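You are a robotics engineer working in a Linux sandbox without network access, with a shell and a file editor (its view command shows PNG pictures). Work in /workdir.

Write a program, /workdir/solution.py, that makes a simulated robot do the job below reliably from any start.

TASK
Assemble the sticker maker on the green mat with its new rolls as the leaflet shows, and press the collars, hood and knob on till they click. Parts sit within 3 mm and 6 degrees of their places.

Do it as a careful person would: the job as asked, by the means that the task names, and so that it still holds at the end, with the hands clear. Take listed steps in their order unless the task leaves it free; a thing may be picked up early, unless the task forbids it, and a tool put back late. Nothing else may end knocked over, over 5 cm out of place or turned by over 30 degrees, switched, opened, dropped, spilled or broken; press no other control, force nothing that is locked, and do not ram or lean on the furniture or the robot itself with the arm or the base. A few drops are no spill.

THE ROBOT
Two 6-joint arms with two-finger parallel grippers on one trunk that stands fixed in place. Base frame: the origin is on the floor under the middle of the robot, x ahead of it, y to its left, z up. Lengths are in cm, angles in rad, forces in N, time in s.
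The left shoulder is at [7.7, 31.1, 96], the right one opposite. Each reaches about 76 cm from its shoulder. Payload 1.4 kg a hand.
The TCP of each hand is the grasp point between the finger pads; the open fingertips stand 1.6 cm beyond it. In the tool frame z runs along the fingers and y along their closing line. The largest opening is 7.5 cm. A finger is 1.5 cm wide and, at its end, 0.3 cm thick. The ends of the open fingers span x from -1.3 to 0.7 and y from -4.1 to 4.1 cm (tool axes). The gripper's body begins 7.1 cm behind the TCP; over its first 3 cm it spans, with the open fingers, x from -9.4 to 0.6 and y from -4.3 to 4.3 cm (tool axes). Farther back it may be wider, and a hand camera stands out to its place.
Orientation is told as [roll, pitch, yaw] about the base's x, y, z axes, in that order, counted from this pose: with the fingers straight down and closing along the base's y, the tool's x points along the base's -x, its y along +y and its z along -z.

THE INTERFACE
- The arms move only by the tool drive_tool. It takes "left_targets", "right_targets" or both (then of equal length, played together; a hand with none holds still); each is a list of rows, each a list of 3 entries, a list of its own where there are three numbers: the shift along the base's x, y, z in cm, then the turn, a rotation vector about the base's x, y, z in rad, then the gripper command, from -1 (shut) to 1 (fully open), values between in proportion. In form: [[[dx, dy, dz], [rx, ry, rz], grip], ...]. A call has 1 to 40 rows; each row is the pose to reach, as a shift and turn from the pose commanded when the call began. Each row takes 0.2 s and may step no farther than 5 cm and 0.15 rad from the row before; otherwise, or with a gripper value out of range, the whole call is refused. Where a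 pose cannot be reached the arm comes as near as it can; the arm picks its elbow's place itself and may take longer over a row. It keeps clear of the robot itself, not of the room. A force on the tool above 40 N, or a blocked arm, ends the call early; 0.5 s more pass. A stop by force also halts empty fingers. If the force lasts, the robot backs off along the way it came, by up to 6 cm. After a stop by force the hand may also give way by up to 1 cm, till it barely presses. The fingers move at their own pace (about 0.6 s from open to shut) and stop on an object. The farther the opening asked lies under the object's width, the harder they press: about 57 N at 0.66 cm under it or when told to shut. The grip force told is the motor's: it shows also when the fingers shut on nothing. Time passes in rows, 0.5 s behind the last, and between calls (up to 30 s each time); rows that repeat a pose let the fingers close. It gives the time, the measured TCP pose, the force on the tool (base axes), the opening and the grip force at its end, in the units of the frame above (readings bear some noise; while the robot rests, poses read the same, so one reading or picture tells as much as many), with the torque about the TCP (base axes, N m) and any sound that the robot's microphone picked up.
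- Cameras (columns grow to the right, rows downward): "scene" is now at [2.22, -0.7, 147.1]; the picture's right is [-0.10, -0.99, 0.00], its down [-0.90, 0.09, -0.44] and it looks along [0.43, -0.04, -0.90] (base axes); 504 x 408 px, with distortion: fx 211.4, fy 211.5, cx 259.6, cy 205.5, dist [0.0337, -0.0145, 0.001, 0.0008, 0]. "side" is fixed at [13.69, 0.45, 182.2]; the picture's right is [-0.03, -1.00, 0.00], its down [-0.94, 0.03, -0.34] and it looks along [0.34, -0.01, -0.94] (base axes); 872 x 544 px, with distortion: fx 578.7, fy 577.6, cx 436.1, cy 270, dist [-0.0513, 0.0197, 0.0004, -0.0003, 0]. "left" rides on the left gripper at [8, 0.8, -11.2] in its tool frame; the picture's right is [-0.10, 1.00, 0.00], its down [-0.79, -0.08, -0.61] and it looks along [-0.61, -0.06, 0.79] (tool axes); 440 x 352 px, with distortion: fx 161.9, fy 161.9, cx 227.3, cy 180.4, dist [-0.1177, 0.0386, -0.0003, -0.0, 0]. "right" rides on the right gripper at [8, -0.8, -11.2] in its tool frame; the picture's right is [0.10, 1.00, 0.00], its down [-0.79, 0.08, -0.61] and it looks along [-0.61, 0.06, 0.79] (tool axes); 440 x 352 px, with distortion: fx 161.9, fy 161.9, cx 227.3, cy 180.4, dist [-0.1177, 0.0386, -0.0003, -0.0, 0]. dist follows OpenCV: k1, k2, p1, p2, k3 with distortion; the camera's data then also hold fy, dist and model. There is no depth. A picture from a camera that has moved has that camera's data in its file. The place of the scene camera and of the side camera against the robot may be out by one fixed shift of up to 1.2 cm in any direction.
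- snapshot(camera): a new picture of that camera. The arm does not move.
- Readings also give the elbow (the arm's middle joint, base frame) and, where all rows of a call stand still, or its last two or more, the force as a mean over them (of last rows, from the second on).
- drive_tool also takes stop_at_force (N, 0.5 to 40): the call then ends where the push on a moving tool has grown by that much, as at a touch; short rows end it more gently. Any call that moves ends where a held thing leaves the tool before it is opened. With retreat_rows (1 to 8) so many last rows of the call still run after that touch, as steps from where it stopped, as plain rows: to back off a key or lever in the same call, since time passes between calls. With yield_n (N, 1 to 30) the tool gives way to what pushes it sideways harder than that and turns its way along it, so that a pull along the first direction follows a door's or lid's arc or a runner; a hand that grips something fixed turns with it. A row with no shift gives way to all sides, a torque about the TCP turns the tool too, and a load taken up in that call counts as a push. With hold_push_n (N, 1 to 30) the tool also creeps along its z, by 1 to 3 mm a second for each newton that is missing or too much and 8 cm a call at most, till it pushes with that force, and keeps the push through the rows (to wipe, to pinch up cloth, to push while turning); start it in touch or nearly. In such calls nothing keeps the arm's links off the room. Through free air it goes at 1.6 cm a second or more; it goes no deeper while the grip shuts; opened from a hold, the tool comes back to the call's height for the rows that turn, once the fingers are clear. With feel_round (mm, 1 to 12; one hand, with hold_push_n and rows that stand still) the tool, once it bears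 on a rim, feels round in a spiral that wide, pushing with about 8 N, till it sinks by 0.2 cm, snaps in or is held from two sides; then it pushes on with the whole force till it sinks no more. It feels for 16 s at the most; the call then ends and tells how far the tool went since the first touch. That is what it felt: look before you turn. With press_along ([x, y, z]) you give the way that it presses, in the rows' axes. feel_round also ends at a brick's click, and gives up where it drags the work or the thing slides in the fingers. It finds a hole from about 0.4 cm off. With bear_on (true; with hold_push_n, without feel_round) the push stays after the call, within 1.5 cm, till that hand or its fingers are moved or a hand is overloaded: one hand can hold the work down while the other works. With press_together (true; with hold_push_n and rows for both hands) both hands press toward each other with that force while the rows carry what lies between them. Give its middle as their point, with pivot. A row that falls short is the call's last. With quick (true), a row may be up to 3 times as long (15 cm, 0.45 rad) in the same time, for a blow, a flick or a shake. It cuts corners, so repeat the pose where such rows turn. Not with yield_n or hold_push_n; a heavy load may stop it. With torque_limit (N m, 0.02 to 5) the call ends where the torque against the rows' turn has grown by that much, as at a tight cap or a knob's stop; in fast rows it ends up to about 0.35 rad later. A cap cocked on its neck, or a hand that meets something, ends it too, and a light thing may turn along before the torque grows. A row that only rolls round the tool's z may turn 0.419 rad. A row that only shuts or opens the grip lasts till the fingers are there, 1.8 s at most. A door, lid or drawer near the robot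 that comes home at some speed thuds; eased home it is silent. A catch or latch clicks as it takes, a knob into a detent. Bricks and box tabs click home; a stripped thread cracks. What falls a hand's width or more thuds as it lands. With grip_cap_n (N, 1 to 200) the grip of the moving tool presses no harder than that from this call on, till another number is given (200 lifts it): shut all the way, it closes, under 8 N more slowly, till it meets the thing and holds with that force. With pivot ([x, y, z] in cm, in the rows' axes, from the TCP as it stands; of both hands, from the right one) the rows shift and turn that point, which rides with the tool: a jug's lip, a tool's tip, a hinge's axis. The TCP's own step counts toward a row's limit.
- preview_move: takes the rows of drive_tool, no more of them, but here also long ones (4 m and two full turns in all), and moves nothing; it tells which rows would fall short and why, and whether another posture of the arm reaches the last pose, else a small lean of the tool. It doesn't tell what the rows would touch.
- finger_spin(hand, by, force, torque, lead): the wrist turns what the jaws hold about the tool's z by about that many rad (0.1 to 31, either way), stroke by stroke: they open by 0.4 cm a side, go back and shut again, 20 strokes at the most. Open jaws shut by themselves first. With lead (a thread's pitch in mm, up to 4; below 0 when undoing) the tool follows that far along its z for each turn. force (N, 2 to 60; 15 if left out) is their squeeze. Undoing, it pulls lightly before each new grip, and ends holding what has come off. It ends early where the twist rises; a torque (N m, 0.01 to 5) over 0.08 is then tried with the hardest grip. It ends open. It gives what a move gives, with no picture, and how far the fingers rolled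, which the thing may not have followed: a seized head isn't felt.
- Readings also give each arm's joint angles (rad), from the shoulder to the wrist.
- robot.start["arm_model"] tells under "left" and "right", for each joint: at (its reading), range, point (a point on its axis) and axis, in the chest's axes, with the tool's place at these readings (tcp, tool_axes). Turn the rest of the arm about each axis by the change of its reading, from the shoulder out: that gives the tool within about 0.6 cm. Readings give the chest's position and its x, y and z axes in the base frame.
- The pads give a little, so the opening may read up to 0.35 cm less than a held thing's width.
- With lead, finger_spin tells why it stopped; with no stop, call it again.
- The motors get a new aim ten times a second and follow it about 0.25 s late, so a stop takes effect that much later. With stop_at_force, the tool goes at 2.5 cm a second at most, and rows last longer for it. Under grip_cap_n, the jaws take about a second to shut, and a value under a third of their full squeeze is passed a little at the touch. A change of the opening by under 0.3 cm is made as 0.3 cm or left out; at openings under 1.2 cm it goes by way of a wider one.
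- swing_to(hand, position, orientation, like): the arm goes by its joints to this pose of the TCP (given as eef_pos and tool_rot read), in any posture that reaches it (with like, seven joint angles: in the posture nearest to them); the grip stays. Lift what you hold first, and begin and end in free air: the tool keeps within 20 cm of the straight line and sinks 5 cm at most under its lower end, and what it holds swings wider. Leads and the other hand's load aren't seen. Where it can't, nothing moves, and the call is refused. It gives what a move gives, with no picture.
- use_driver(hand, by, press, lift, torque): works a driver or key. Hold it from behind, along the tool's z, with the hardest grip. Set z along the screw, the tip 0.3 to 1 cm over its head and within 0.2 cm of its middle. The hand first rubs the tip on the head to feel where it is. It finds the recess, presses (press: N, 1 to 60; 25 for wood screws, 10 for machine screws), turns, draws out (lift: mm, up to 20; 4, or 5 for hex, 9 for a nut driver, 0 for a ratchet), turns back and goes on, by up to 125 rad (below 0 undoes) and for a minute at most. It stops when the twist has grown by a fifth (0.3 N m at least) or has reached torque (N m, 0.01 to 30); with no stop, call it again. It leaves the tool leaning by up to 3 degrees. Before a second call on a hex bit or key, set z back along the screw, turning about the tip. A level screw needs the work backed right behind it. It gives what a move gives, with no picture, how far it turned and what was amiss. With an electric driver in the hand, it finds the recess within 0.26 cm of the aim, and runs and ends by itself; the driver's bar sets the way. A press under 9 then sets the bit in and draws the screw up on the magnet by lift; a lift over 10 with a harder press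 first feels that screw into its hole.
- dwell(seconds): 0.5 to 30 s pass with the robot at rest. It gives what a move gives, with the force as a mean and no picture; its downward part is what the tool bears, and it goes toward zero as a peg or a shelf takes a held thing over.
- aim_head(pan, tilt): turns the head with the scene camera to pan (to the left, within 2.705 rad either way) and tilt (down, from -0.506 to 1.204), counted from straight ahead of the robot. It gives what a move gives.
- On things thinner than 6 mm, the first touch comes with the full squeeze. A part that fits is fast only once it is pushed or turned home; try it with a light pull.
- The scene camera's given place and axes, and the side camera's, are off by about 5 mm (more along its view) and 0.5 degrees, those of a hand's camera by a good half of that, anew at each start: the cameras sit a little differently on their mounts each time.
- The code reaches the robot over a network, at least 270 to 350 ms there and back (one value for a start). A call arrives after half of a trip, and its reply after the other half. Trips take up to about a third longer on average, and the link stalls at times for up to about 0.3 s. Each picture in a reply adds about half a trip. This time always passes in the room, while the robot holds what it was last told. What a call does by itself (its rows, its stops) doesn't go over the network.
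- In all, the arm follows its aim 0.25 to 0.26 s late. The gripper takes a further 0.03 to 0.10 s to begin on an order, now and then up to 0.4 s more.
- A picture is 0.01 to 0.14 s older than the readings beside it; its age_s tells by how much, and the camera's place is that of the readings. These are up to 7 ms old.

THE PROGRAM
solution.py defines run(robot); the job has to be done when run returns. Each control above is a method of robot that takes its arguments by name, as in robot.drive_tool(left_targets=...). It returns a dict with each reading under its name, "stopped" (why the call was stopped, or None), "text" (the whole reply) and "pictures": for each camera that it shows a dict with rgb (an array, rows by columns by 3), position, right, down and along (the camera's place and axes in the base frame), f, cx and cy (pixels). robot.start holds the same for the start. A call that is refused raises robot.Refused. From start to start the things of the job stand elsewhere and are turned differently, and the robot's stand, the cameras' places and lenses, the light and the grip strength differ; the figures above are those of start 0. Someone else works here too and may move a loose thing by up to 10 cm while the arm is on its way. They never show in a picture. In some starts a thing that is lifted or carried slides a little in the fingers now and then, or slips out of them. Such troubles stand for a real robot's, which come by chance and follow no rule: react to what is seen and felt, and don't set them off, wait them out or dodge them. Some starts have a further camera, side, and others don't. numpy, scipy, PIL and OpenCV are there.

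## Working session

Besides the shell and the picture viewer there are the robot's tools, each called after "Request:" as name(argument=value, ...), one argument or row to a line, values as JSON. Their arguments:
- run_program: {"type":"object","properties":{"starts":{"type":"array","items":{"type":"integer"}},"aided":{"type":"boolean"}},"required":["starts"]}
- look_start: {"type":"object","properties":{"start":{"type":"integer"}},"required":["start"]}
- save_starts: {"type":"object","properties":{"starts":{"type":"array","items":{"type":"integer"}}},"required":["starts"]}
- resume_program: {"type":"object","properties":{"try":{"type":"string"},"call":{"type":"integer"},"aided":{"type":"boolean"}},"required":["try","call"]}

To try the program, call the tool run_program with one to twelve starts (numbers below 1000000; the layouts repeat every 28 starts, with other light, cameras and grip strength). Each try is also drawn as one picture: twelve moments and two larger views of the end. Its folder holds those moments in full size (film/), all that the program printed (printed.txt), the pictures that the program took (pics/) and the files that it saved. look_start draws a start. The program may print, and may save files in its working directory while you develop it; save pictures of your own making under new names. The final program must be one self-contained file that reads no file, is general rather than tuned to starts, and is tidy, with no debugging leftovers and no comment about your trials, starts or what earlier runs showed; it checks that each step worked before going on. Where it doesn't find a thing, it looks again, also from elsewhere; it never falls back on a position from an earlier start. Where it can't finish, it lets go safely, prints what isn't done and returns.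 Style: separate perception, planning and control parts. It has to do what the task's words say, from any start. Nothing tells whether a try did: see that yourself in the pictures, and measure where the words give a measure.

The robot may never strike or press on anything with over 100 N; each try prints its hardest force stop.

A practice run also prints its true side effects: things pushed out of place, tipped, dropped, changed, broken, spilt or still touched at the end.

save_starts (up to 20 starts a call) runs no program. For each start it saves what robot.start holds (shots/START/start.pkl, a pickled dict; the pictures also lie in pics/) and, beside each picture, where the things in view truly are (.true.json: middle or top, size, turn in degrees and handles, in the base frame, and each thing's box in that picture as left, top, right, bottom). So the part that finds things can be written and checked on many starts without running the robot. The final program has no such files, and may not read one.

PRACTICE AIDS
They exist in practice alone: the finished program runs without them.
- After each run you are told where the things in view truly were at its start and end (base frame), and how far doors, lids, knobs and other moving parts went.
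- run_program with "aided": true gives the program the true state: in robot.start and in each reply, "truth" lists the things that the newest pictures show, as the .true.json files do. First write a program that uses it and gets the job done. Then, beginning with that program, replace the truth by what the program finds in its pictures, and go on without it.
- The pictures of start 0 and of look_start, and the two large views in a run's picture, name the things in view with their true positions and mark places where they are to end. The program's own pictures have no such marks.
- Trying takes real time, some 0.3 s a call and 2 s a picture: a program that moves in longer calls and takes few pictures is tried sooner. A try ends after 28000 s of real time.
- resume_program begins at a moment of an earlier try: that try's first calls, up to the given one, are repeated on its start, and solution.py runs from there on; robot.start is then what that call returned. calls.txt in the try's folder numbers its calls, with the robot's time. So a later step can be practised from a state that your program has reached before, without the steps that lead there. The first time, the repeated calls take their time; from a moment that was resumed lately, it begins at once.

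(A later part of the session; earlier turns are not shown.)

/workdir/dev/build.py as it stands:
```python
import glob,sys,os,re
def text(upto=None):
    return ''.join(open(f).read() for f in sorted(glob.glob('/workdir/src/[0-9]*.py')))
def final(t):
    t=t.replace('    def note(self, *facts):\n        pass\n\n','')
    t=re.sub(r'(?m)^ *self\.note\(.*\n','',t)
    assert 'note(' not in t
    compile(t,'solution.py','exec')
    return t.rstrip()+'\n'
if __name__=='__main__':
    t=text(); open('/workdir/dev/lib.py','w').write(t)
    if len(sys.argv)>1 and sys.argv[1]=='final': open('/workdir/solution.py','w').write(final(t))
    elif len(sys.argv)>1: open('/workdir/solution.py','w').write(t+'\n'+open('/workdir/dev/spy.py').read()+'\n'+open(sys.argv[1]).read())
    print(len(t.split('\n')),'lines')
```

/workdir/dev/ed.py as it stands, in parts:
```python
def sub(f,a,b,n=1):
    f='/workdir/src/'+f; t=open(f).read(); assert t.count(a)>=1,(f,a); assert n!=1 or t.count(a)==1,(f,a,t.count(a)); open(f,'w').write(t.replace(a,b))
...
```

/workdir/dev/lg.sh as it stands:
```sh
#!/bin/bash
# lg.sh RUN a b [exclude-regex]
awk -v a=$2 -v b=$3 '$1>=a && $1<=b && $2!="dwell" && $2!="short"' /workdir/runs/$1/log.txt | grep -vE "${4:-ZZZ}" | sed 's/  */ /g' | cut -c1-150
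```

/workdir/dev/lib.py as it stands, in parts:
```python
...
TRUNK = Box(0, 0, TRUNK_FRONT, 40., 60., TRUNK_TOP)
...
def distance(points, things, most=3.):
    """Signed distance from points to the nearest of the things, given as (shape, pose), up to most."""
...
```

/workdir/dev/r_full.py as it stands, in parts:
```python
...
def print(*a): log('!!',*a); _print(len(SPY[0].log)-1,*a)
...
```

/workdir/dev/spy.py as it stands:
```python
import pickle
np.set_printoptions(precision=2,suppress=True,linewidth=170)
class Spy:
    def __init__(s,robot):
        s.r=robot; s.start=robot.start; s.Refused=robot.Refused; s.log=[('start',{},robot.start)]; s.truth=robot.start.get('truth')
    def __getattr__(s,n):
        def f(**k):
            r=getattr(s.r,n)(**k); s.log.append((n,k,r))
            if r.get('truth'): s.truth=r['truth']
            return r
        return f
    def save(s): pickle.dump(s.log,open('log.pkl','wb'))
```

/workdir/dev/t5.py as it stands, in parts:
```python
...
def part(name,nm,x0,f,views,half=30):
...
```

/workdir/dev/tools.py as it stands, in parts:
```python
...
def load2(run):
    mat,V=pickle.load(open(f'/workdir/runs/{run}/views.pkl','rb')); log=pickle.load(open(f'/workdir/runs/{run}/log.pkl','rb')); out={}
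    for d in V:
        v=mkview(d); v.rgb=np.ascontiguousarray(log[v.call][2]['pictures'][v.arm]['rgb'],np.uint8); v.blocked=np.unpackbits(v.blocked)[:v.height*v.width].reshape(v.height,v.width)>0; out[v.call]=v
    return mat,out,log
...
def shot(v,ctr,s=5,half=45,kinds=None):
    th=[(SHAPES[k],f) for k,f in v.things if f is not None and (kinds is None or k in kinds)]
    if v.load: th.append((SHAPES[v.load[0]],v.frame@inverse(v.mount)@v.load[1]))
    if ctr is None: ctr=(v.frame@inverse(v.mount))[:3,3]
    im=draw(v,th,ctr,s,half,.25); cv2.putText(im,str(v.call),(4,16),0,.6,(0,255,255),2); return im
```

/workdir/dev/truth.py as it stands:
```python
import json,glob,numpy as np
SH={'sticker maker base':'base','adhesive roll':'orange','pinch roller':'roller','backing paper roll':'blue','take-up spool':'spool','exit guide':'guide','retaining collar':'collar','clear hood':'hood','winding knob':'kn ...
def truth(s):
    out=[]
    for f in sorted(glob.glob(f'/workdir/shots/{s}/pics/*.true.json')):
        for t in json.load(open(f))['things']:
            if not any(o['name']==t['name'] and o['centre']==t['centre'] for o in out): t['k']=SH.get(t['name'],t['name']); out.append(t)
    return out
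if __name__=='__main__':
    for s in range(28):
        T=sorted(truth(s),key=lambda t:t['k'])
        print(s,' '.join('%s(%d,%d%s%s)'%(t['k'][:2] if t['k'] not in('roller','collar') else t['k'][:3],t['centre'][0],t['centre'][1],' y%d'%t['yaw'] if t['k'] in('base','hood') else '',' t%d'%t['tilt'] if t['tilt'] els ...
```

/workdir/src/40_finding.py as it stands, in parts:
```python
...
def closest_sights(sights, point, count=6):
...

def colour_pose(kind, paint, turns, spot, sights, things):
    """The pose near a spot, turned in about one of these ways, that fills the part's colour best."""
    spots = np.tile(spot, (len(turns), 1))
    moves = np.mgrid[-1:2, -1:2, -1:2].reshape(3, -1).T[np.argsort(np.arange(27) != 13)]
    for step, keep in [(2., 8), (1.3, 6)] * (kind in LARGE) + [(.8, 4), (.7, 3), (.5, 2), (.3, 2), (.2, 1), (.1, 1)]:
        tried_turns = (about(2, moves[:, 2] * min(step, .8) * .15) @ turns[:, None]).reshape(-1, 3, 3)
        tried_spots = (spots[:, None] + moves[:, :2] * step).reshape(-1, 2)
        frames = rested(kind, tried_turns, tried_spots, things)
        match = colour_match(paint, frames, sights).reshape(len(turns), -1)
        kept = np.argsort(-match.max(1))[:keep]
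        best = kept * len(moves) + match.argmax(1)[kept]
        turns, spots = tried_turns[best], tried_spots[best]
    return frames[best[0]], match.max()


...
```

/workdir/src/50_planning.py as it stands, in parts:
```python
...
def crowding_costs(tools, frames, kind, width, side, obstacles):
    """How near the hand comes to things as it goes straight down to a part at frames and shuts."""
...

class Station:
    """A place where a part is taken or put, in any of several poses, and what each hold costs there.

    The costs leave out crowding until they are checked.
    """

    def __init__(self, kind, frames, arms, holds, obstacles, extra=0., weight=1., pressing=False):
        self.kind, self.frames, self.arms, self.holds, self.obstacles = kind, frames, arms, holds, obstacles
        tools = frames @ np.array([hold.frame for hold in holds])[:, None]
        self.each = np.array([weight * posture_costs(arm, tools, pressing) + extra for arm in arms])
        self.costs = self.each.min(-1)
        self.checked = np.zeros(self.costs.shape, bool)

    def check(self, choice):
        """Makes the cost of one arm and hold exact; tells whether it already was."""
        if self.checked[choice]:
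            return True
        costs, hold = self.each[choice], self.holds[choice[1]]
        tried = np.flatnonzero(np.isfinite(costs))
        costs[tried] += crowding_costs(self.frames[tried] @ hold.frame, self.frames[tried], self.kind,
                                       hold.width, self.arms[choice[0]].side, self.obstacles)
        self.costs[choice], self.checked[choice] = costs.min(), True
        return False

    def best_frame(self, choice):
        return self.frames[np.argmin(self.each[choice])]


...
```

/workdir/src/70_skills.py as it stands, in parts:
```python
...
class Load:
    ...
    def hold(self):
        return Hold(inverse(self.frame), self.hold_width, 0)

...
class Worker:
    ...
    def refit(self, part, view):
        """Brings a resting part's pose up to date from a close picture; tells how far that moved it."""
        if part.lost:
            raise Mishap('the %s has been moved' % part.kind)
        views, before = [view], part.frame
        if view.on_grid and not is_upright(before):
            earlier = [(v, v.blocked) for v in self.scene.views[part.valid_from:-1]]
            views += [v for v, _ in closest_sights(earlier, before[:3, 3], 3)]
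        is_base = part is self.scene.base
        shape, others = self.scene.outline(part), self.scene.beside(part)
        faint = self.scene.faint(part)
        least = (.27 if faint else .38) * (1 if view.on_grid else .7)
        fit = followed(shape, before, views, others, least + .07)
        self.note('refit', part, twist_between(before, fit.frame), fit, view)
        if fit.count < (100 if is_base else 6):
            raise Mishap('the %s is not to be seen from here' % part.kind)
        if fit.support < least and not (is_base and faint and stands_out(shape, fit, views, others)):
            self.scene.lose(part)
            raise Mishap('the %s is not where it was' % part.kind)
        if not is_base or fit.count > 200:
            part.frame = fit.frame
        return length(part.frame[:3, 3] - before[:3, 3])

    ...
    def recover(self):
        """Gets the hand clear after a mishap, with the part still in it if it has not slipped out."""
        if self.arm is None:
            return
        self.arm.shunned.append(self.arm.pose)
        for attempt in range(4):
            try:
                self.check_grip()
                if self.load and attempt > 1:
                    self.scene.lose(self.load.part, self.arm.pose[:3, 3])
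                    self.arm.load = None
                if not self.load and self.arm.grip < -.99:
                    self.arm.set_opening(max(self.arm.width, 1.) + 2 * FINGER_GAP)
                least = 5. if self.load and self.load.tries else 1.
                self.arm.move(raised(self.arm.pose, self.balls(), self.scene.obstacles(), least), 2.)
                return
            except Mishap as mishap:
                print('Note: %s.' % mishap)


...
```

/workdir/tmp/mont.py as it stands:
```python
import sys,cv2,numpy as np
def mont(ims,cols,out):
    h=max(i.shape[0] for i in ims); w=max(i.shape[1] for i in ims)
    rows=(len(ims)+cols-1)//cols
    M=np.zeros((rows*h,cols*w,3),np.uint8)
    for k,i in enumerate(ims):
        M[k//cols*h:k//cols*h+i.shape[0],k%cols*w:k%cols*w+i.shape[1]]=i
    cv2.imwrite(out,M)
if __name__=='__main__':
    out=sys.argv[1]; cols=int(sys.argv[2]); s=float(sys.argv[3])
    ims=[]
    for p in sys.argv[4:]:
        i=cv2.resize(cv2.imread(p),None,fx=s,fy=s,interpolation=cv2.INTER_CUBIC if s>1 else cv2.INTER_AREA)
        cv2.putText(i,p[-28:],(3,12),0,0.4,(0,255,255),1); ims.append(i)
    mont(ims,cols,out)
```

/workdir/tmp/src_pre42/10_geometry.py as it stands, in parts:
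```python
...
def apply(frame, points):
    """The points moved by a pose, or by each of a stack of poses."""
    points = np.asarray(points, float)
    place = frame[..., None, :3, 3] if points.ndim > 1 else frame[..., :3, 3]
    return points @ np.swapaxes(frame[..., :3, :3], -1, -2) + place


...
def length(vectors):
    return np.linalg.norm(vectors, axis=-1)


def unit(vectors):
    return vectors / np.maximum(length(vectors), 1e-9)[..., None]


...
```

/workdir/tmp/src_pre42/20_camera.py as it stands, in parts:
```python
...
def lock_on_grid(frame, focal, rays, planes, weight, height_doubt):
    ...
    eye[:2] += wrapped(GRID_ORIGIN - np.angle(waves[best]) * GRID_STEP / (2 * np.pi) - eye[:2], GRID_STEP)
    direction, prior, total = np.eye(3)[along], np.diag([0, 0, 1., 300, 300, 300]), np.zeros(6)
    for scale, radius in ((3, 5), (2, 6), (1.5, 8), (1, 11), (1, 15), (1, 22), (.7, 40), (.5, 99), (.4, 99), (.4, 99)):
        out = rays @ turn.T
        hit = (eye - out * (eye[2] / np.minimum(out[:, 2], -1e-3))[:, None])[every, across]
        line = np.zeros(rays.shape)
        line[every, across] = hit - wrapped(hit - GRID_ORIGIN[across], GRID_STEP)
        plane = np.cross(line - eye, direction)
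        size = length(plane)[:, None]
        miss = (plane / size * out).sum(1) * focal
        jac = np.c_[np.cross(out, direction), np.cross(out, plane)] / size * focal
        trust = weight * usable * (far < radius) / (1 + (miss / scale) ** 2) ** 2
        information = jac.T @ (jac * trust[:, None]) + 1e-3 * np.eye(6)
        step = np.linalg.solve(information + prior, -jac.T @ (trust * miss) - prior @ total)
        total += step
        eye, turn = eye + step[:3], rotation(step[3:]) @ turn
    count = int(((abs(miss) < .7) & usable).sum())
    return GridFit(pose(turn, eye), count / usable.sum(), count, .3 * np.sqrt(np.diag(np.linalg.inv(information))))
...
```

View /workdir/tmp/a.png

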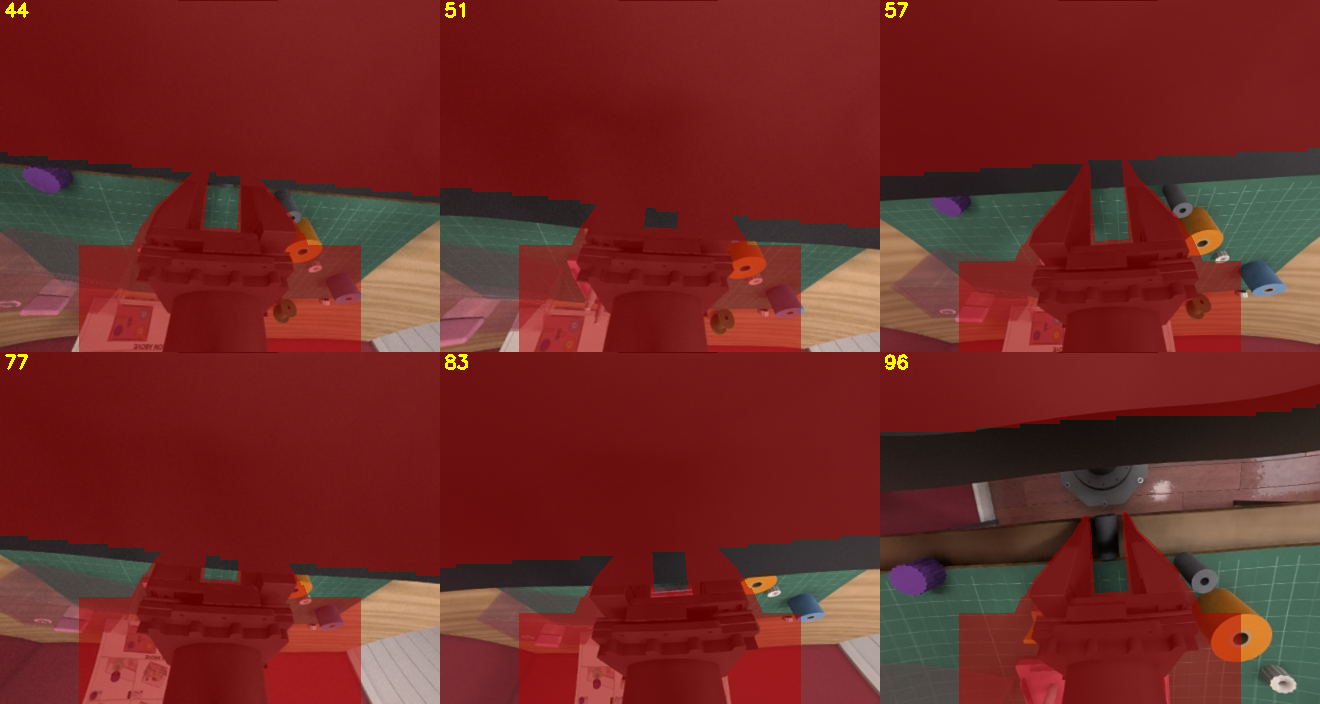

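```bash
cd /workdir/dev; cat > /tmp/e.py <<'EOF'
from ed import *
sub('50_planning.py',"""class Station:
""","""def blind_costs(arm, tools):
    \"\"\"The trunk's plate may come between the hand's camera and the fingertips.\"\"\"
    sight = apply(tools, np.outer([1, .85, .7, .55], arm.mount[:3, 3]))
    return 4. * (distance(sight, [([TRUNK], arm.model.from_base)]).min(-1) < 1.7)


class Station:
""")
sub('50_planning.py',"""        costs, hold = self.each[choice], self.holds[choice[1]]
        tried = np.flatnonzero(np.isfinite(costs))
        costs[tried] += crowding_costs(self.frames[tried] @ hold.frame, self.frames[tried], self.kind,
                                       hold.width, self.arms[choice[0]].side, self.obstacles)
""","""        costs, arm, hold = self.each[choice], self.arms[choice[0]], self.holds[choice[1]]
        tried = np.flatnonzero(np.isfinite(costs))
        tools = self.frames[tried] @ hold.frame
        costs[tried] += crowding_costs(tools, self.frames[tried], self.kind, hold.width, arm.side, self.obstacles)
        costs[tried] += blind_costs(arm, tools)
""")
sub('40_finding.py',"""def colour_pose(""","""def varied_views(first, others, point, count=4):
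    \"\"\"A view, and close ones of the others that show a point from unlike directions.\"\"\"
    def novelty(view):
        return min(length(unit(view.eye - point) - unit(v.eye - point)) for v in views) / length(view.eye - point)

    views, close = [first], [view for view, _ in closest_sights([(v, v.blocked) for v in others], point, 9)]
    while len(views) < min(count, len(close) + 1):
        views.append(max(close, key=novelty))
    return views


def colour_pose(""")
sub('70_skills.py',"""            earlier = [(v, v.blocked) for v in self.scene.views[part.valid_from:-1]]
            views += [v for v, _ in closest_sights(earlier, before[:3, 3], 3)]
""","""            views = varied_views(view, self.scene.views[part.valid_from:-1], before[:3, 3])
""")
sub('20_camera.py',"size = length(plane)[:, None]\n","size = length(plane)[:, None] + 1e-9\n")
sub('70_skills.py',"""            except Mishap as mishap:
                print('Note: %s.' % mishap)
                self.recover()""","""            except (Mishap, np.linalg.LinAlgError) as mishap:
                print('Note: %s.' % mishap)
                self.recover()""")
EOF
PYTHONPATH=. python /tmp/e.py; python build.py r_full.py; cat t46.py | head -50; sed -n 1,12p ../src/10_geometry.py; ./lg.sh 045_start38 255 400 "refit base \[-?0\.[0-3] -?0\.[0-3]|peck|press " | cut -c1-110 | head -90
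```

```text
2332 lines
from t17 import *
def st(leg,T):
    q=leg.arm.model.joints(T@leg.hold.frame); return 'p%.0f e%.2f'%(np.degrees(np.arccos(-(T@leg.hold.frame)[2,2])),q[2]),q[2],wrist_lever(q,leg.arm.side)
def one(s):
    sc,arms,mat=scene_of(s); t0=time.time(); out='%d: base %s'%(s,apply(mat,sc.base.frame[:3,3])[:2].round())
    goals,costs=base_goals(sc,arms); leg=plan_leg(sc,sc.base,goals,arms,costs) if len(goals) else None
    if leg: out+=' ->%s (%s c%.0f)'%(apply(mat,leg.put[:3,3])[:2].round(),st(leg,leg.take)[0],leg.cost); sc.base.frame=leg.put
    elif len(goals): out+=' NOLEG'
    n=0
    for step in STEPS:
        for it in range(6):
            c=[(plan_leg(sc,p,sc.goals(step),arms),p) for p in sc.loose(step.kind) if p.kind in ROUND and not is_upright(p.frame)]
            c=[x for x in c if x[0]]
            if not c: break
            leg,p=c[0]; n+=1; a,b=st(leg,leg.take),st(leg,leg.put); out+=' <%s %s %s t%.0f>'%(step.kind[:3],a[0],b[0],np.degrees(tilt_of(leg.put)))
            p.frame=leg.put if tilt_of(leg.put)>1 else flat_pose(*leg.put[:2,3],0,yaw_of(leg.put))
    for step in STEPS:
        for it in range(4):
            goals=lookalikes(step.kind,sc.base.frame@step.seat)
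            c=[(plan_leg(sc,p,goals,arms),p) for p in sc.parts if p.kind==step.kind and p.seat is None]
            c=[x for x in c if x[0]]
            if not c: out+=' [%s FAIL]'%step.kind; p=[p for p in sc.parts if p.kind==step.kind and p.seat is None][0]; p.seat=step.seat; p.frame=None; break
            leg,p=min(c,key=lambda x:x[0].cost); n+=1
            a,b=st(leg,leg.take),st(leg,leg.put)
            if a[1]<.68: out+=' |%s take %s'%(step.kind[:3],a[0])
            if b[1]<.68 or leg.last and step.clicks and b[2]>7.5: out+=' |%s put %s L%.0f'%(step.kind[:3],b[0],b[2])
            if leg.last: p.seat=step.seat; p.frame=None; break
            p.frame=leg.put if tilt_of(leg.put)>1 else flat_pose(*leg.put[:2,3],0,yaw_of(leg.put))
    return out+'  legs %d %.0fs'%(n,time.time()-t0)
if __name__=='__main__':
    from multiprocessing import Pool
    for o in Pool(2).imap(one,[int(a) for a in sys.argv[1:]] or range(28)): print(o,flush=True)

# =============================================================================================
# Geometry
# =============================================================================================

UP = np.array([0., 0., 1.])
FINGERS_DOWN = np.diag([-1., 1., -1.])


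def rotation(vector):
    return Rotation.from_rotvec(np.array(vector, float)).as_matrix()

 256 inhand w4.78 T(1.3 -0.7 -0.6 t2/2) 
 258 inhand w4.78 T(3.1 -0.8 -0.8 t1/1) 
 261 inhand w4.78 T(3.7 -0.5 -1.3 t0/0) 
 265 inhand w4.78 T(2.6 -1.6 -0.5 t1/1) 
 265 refit base [-0.7 0.9 -0.1 | 0.0 0.0 0.7] 0.41 n356 
 265 touch [0.8 -1.8 47.1 | -0.3 -0.5 -0.5]
 269 inhand w4.78 T(2.3 -2.4 -0.1 t3/3) OFFGRID
 269 refit base [0.2 0.4 -0.0 | 0.0 0.0 -0.1] 0.42 n306 OFFGRID
 269 touch [7.6 -10.5 48.0 | -2.2 -2.0 0.0]
 271 inhand w4.78 T(3.7 0.2 0.2 t0/0) 
 271 refit base [-0.9 -0.7 -0.0 | 0.1 -0.0 0.7] 0.36 n380 
 271 !! Note: the base is not where it was.
 274 inhand w4.78 T(0.2 -2.0 -1.8 t22/22) 
 276 inhand w4.78 T(2.0 -1.7 -2.8 t27/27) 
 278 inhand w4.78 T(3.2 -0.4 -2.1 t18/18) 
 280 inhand w4.78 T(2.9 0.0 -0.6 t0/0) 
 284 inhand w4.78 T(3.9 -0.3 -1.0 t1/0) 
 288 inhand w4.78 T(3.8 -0.1 -0.4 t0/0) 
 288 touch [-0.2 0.0 39.7 | 0.2 -0.0 -0.2]
 293 inhand w4.78 T(3.7 -0.1 -0.1 t0/0) 
 293 touch [-0.2 0.1 39.5 | 0.1 -0.1 -0.2]
 297 inhand w4.78 T(2.9 -0.4 -0.3 t2/2) OFFGRID
 297 refit base [0.2 0.8 -0.1 | 0.0 0.0 0.0] 0.56 n328 OFFGRID
 297 touch [5.9 -7.1 48.5 | -1.6 -1.6 0.0]
 299 inhand w4.78 T(3.6 -0.5 -0.4 t0/0) 
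 299 refit base [0.1 -0.6 -0.0 | -0.0 -0.0 -0.1] 0.60 n384 
 299 touch [-0.3 0.2 39.6 | -0.1 0.3 0.4]
 304 inhand w4.78 T(3.3 -0.7 -0.0 t0/0) 
 304 touch [-0.3 0.4 39.2 | 0.3 0.4 -0.3]
 308 inhand w4.78 T(3.7 -0.5 -0.6 t0/0) 
 308 refit base [0.5 0.0 -0.0 | -0.0 -0.0 -0.3] 0.61 n388 
 308 touch [-0.7 0.1 39.6 | 0.1 -0.2 0.5]
 313 inhand w4.78 T(3.4 -0.8 -0.3 t0/0) 
 313 touch [-0.4 0.1 39.5 | -0.0 -0.1 0.3]
 315 inhand w4.78 T(2.8 -0.6 -0.3 t0/0) 
 315 touch [-1.7 -0.8 39.5 | -0.1 -0.1 0.3]
 320 inhand w4.78 T(3.7 -0.2 -0.3 t0/1) 
 320 refit base [-0.2 -0.5 -0.0 | 0.0 -0.0 0.1] 0.54 n389 
 320 touch [-1.2 -0.7 39.7 | -0.2 -0.1 -0.2]
 325 inhand w4.78 T(3.3 -0.8 -0.9 t0/0) 
 325 refit base [0.7 0.3 0.1 | -0.0 0.0 -0.4] 0.60 n361 
 331 inhand w4.76 T(3.5 -0.3 0.6 t2/2) OFFGRID
 331 refit base [-2.1 0.1 -0.0 | 0.0 0.1 0.5] 0.43 n323 OFFGRID
 331 touch [7.6 -5.8 47.7 | -1.3 -1.7 -0.5]
 333 inhand w4.76 T(3.5 -0.2 -1.7 t1/1) 
 333 refit base [1.7 -0.1 0.1 | -0.0 0.0 -0.8] 0.43 n375 
 333 touch [-3.6 2.6 28.5 | 0.8 0.9 0.7]
 338 inhand w4.76 T(4.0 -0.6 -0.9 t0/0) 
 338 refit base [-0.9 0.8 0.0 | -0.0 -0.0 0.4] 0.60 n360 
 344 inhand w4.76 T(4.8 0.2 -0.3 t3/3) OFFGRID
 344 refit base [-1.6 -0.3 -0.0 | 0.1 0.0 0.1] 0.57 n314 OFFGRID
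 344 touch [9.3 -6.6 48.5 | -1.6 -2.0 0.0]
 346 !! The backing roll has slid in the fingers.
 346 inhand [0.15 0. 0.13] w4.76 T(3.4 -0.8 1.2 t1/1) 
 346 refit base [1.6 0.3 0.1 | -0.0 0.0 -0.4] 0.49 n382 
 346 touch [-3.6 2.1 29.9 | 1.0 0.8 0.8]
 347 !! Note: the backing roll does not go onto its place.
 351 inhand w4.76 T(-1.3 -0.6 -2.3 t89/89) 
 354 !! The backing roll has slid in the fingers.
 354 inhand [-0.13 -0. 0.15] w4.76 T(-1.2 -0.8 -0.3 t90/90) 
 358 refit backing roll [1.4 0.7 0.0 | -0.0 0.0 -0.2] 0.80 n101 T(-0.2 0.4 -0.9 t90/90) 
 364 LEG backing roll right c11.2 w5.0 take y45 p45 [-8.73 15.43] t90 put y160 p-45 [-10. 14.] t0 relay
 367 refit backing roll [0.1 -0.2 -0.0 | 0.0 -0.0 0.1] 0.62 n402 T(-0.3 0.3 -0.8 t90/90) 
 369 refit backing roll [-0.1 -0.1 -0.1 | 0.0 -0.0 0.3] 0.63 n443 T(-0.2 0.4 -0.7 t90/90) 
 373 refit backing roll [-0.0 -0.1 -0.1 | 0.0 -0.0 -0.0] 0.70 n411 T(-0.2 0.5 -0.7 t90/90) 
 373 grasp [-0.3 -0.3 0.4 | 0.3 0.1 -0.2]
 375 held [0.0 0.0 -0.8 | -0.3 -0.2 0.3] [-0.0 0.2 0.0 | -0.3 0.0 -0.3] 4.76
 377 inhand w4.76 T(0.1 0.2 -0.3 t89/89) 
 380 inhand w4.76 T(0.2 0.1 -0.1 t2/2) 
 383 inhand w4.76 T(0.1 -0.1 -0.8 t1/0) 
 389 refit backing roll [1.8 2.3 0.0 | 0.0 0.0 0.0] 0.82 n84 T(0.5 0.2 -0.0 t0/0) 
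 389 LEG backing roll right c4.7 w5.0 take y50 p20 [-9.85 14.18] t0 put y19 p20 [ 7.89 -4.31] t0 
 391 refit backing roll [0.1 0.2 0.0 | 0.0 0.0 -0.0] 0.77 n131 T(0.3 0.0 -0.0 t0/0) 
 393 refit backing roll [0.1 -0.0 0.0 | 0.0 0.0 0.0] 0.72 n134 T(0.2 0.1 -0.0 t0/0) 
 396 refit backing roll [-0.0 0.0 0.0 | -0.0 0.0 0.0] 0.77 n122 T(0.3 0.0 -0.0 t0/0) 
 397 grasp [0.2 0.2 -0.6 | -0.1 -0.2 -0.1]
 399 held [-0.2 0.0 -0.5 | 0.0 0.2 0.0] [0.0 -0.1 0.0 | -0.2 0.0 0.1] 4.87
```

```bash
cd /workdir/dev; ./lg.sh 045_start38 225 266 "peck|press " | cut -c1-120 | head -40; cat > ta.py <<'EOF'
from tools import *
mat,V,log=load2('045_start38')
cs=[c for c in V if 238<c<300]; print(cs)
ims=[shot(V[c],None,3,75) for c in cs[:4]+[265,269,271,288]]
cv2.imwrite('/workdir/tmp/a.png',np.vstack([np.hstack(ims[i:i+4]) for i in (0,4)]))
EOF
python ta.py
```

```text
 226 inhand w4.78 T(0.7 -0.1 -0.2 t2/2) 
 226 refit base [-0.2 0.1 0.0 | -0.0 0.0 0.0] 0.61 n439 
 226 touch [1.7 -8.5 47.9 | -1.3 -1.2 0.1]
 228 inhand w4.78 T(0.9 -0.2 -0.2 t1/0) 
 228 refit base [0.0 -0.1 0.0 | 0.0 0.0 -0.1] 0.56 n430 
 228 touch [0.9 -1.2 39.1 | 0.0 -0.1 -0.1]
 233 inhand w4.78 T(1.0 -0.6 -0.3 t1/0) 
 233 refit base [0.0 0.1 0.0 | 0.0 0.0 0.1] 0.57 n431 
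 233 touch [0.2 -1.2 39.0 | -0.2 -0.1 -0.5]
 235 inhand w4.78 T(0.6 0.1 -0.5 t1/1) 
 235 refit base [-0.4 0.1 0.0 | 0.0 0.0 -0.3] 0.55 n424 
 235 touch [-0.6 1.4 34.3 | 0.5 0.4 0.6]
 238 lowered [-0.9 0.3 2.5 | 0.2 0.2 -0.1]
 240 pressed [-0.5 0.8 1.4 | 0.2 0.4 -0.3]
 243 seated adhesive roll [-0.2 -0.1 -0.1 | -0.6 0.0 0.0] 0.71 n81 T(0.4 1.1 -0.2 t0/1) [0.71, 0.71, 0.29, 0.25, 0.23, 0
 243 LEG backing roll left c7.2 w5.0 take y-33 p50 [ 7.24 32.85] t1 put y-21 p50 [ 8. -4.34] t0 
 245 refit backing roll [-0.9 0.6 -0.0 | 0.1 0.2 0.0] 0.68 n124 T(-0.4 0.2 -0.5 t0/1) 
 247 refit backing roll [-0.6 0.2 -0.0 | 0.1 0.2 0.0] 0.60 n117 T(0.1 -0.0 -0.4 t0/1) 
 252 refit backing roll [0.6 -0.1 -0.0 | -0.2 -0.3 -0.0] 0.54 n113 T(-0.4 0.0 -0.4 t0/1) 
 252 grasp [-0.5 -0.3 -0.7 | -0.3 0.1 0.1]
 254 held [1.4 -0.0 -1.9 | -0.2 0.3 -0.2] [0.0 0.4 0.0 | 0.6 0.0 -0.7] 4.78
 256 inhand w4.78 T(1.3 -0.7 -0.6 t2/2) 
 258 inhand w4.78 T(3.1 -0.8 -0.8 t1/1) 
 258 refit base [-0.1 0.2 -0.0 | -0.0 -0.0 -0.2] 0.67 n321 
 261 inhand w4.78 T(3.7 -0.5 -1.3 t0/0) 
 261 refit base [0.1 -0.2 -0.0 | -0.0 -0.0 0.0] 0.64 n362 
 265 inhand w4.78 T(2.6 -1.6 -0.5 t1/1) 
 265 refit base [-0.7 0.9 -0.1 | 0.0 0.0 0.7] 0.41 n356 
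 265 touch [0.8 -1.8 47.1 | -0.3 -0.5 -0.5]
[243, 245, 247, 252, 254, 256, 258, 261, 265, 269, 271, 274, 276, 278, 280, 284, 288, 293, 297, 299]
```

View /workdir/tmp/a.png

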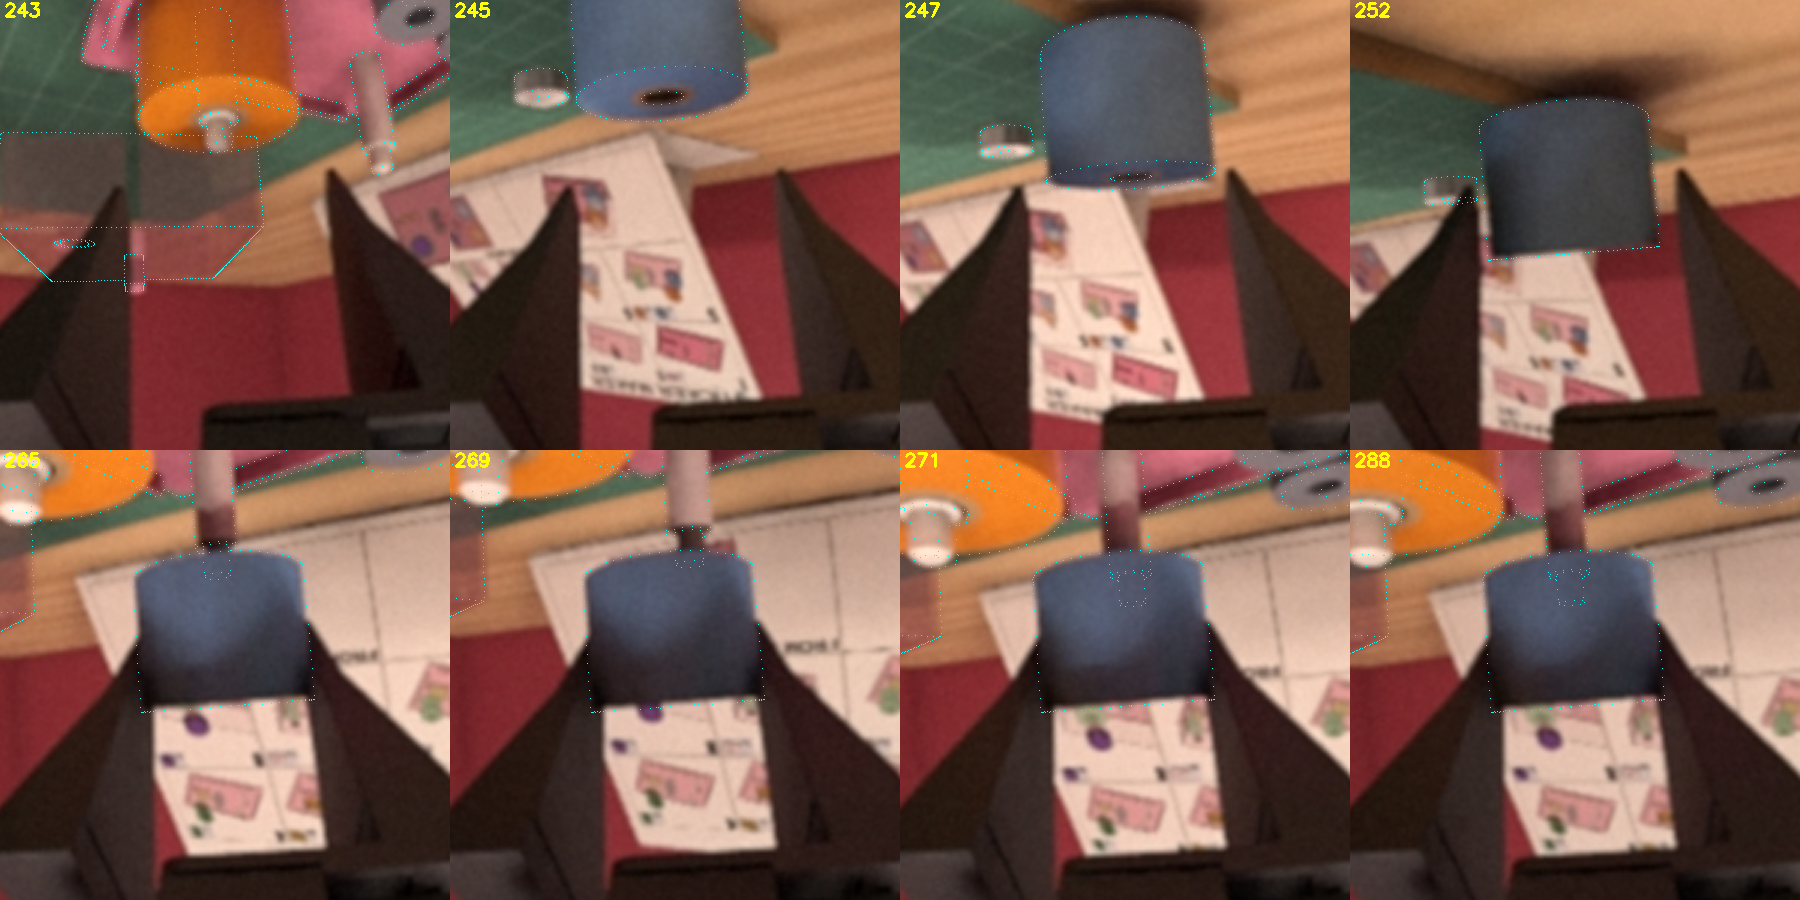

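```bash
cd /workdir/dev; time python t46.py 2>&1 | cut -c1-210; python build.py r_drop.py
```

```text
multiprocessing.pool.RemoteTraceback: 
"""
Traceback (most recent call last):
  File "/workdir/dev/t46.py", line 6, in one
    goals,costs=base_goals(sc,arms); leg=plan_leg(sc,sc.base,goals,arms,costs) if len(goals) else None
                ~~~~~~~~~~^^^^^^^^^
  File "/workdir/dev/lib.py", line 1414, in base_goals
    approaches = [ways_to_take(scene, part, arms) for part in far_parts]
                  ~~~~~~~~~~~~^^^^^^^^^^^^^^^^^^^
  File "/workdir/dev/lib.py", line 1400, in ways_to_take
    station.check(choice)
    ~~~~~~~~~~~~~^^^^^^^^
  File "/workdir/dev/lib.py", line 1269, in check
    costs[tried] += blind_costs(arm, tools)
                    ~~~~~~~~~~~^^^^^^^^^^^^
  File "/workdir/dev/lib.py", line 1244, in blind_costs
    sight = apply(tools, np.outer([1, .85, .7, .55], arm.mount[:3, 3]))
                                                     ^^^^^^^^^
AttributeError: 'A' object has no attribute 'mount'
"""

The above exception was the direct cause of the following exception:

Traceback (most recent call last):
  File "/workdir/dev/t46.py", line 32, in <module>
    for o in Pool(2).imap(one,[int(a) for a in sys.argv[1:]] or range(28)): print(o,flush=True)
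             ~~~~~~~~~~~~^^^^^^^^^^^^^^^^^^^^^^^^^^^^^^^^^^^^^^^^^^^^^^^^^
AttributeError: 'A' object has no attribute 'mount'
2332 lines
real	0m0.666s
user	0m1.021s
sys	0m0.068s
```

```bash
cd /workdir/dev; grep -n "class A" -A4 t17.py | cut -c1-200; sed -i 's/^from t17 import \*$/from t17 import *\nA.mount=pose(np.eye(3),[8,0,-11.2])/' t46.py; time python t46.py 2>&1 | cut -c1-210
```

```text
3:class A: pass
4-def scene_of(s):
5-    T=truth(s); g=[t for t in T if t['k']=='guide'][0]; m=[t for t in T if t['k']=='mat']
6-    mat=flat_pose(*m[0]['centre'],np.radians(m[0]['yaw']+90)) if m else flat_pose(g['centre'][0]+10.5,g['centre'][1]+6,74.9)
7-    sc=Scene(); used=[]
0: base [62. -4.] ->[57. -6.] (p38 e0.93 c10) <col p17 e2.25 p15 e1.07 t0> |hoo put p46 e0.81 L8 |kno put p40 e0.75 L11  legs 12 13s
1: base [44.  3.] <bac p17 e0.81 p35 e2.28 t0> <kno p7 e2.11 p35 e1.64 t0>  legs 12 8s
2: base [43. -5.] <adh p18 e0.85 p35 e2.06 t0>  legs 11 4s
3: base [54.  6.] ->[49.  9.] (p14 e0.80 c5) <col p23 e0.88 p54 e2.03 t6>  legs 11 15s
4: base [54. -7.] <rol p25 e2.05 p59 e2.15 t6> <spo p40 e0.53 p35 e1.76 t90> <spo p30 e1.07 p60 e2.16 t0> <adh p34 e0.73 p50 e1.86 t0>  legs 14 13s
5: base [49.  0.] ->[43.  2.] (p22 e1.13 c5) <rol p25 e1.14 p25 e1.89 t90> <rol p35 e1.13 p55 e2.17 t0> <rol p35 e1.22 p55 e2.28 t0>  legs 13 17s
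6: base [57.  7.] ->[52.  6.] (p22 e0.99 c6) <adh p36 e0.92 p55 e1.91 t0> |hoo put p38 e0.95 L8  legs 11 2s
7: base [48. -1.]  legs 10 2s
8: base [55.  4.] ->[49.  7.] (p30 e0.86 c6) |hoo put p30 e1.04 L8  legs 10 3s
9: base [58.  6.] ->[63. 20.] (p30 e1.13 c10) <kno p53 e0.42 p55 e1.49 t20> |col put p35 e0.75 L9 |hoo put p38 e1.25 L11 |kno put p40 e0.75 L10  legs 12 12s
10: base [58. -8.] ->[54. -8.] (p22 e0.88 c6)  legs 11 15s
11: base [44.  5.]  legs 10 5s
12: base [44. -2.] <kno p6 e2.08 p35 e1.94 t0>  legs 11 11s
13: base [54. -2.] <adh p13 e1.76 p5 e1.68 t0> <kno p10 e2.43 p15 e1.19 t0> |col put p30 e0.76 L8  legs 13 12s
14: base [ 47. -14.]  legs 10 2s
15: base [49.  3.] <rol p35 e0.84 p35 e1.08 t90> <rol p45 e2.04 p45 e1.64 t0> <adh p26 e0.94 p45 e1.94 t0> <bac p37 e0.76 p55 e2.17 t0> <col p11 e2.36 p20 e1.83 t0>  legs 15 18s
16: base [ 48. -12.] <bac p35 e0.89 p50 e2.17 t0>  legs 11 3s
17: base [43.  0.] <rol p15 e1.88 p15 e2.07 t90> <rol p55 e1.56 p35 e2.13 t0> <spo p26 e0.92 p25 e2.46 t90> <spo p35 e1.48 p55 e2.26 t0> <col p9 e0.82 p55 e2.05 t0>  legs 15 35s
18: base [54.  3.] <spo p35 e0.64 p55 e1.50 t0> <col p31 e0.75 p55 e1.65 t20> <kno p14 e2.09 p15 e1.20 t0> |hoo put p38 e0.68 L6  legs 13 11s
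19: base [62. -4.] ->[52.  1.] (p38 e0.85 c7) <adh p20 e0.86 p30 e2.02 t0>  legs 11 5s
20: base [46. -1.] <col p22 e1.67 p54 e2.19 t11>  legs 11 15s
21: base [55.  5.] ->[50.  5.] (p22 e0.77 c5)  legs 10 4s
22: base [ 54. -13.]  legs 10 8s
23: base [53. -2.] <col p11 e2.30 p20 e1.38 t0>  legs 11 8s
24: base [49.  7.] <bac p10 e1.39 p5 e1.66 t0>  legs 11 4s
25: base [66. -3.] ->[55. -3.] (p30 e0.75 c10) <rol p35 e0.68 p55 e1.86 t0> |hoo put p30 e1.08 L8  legs 12 5s
26: base [48. -4.] <rol p25 e1.02 p25 e1.86 t90> <rol p45 e1.44 p45 e1.23 t0> <bac p26 e0.90 p45 e2.20 t0>  legs 13 9s
27: base [52.  4.] ->[46.  1.] (p22 e1.01 c5) <adh p13 e0.81 p30 e1.94 t0> <kno p6 e2.28 p30 e1.75 t0>  legs 12 7s
real	2m13.245s
user	4m19.816s
sys	0m1.323s
```

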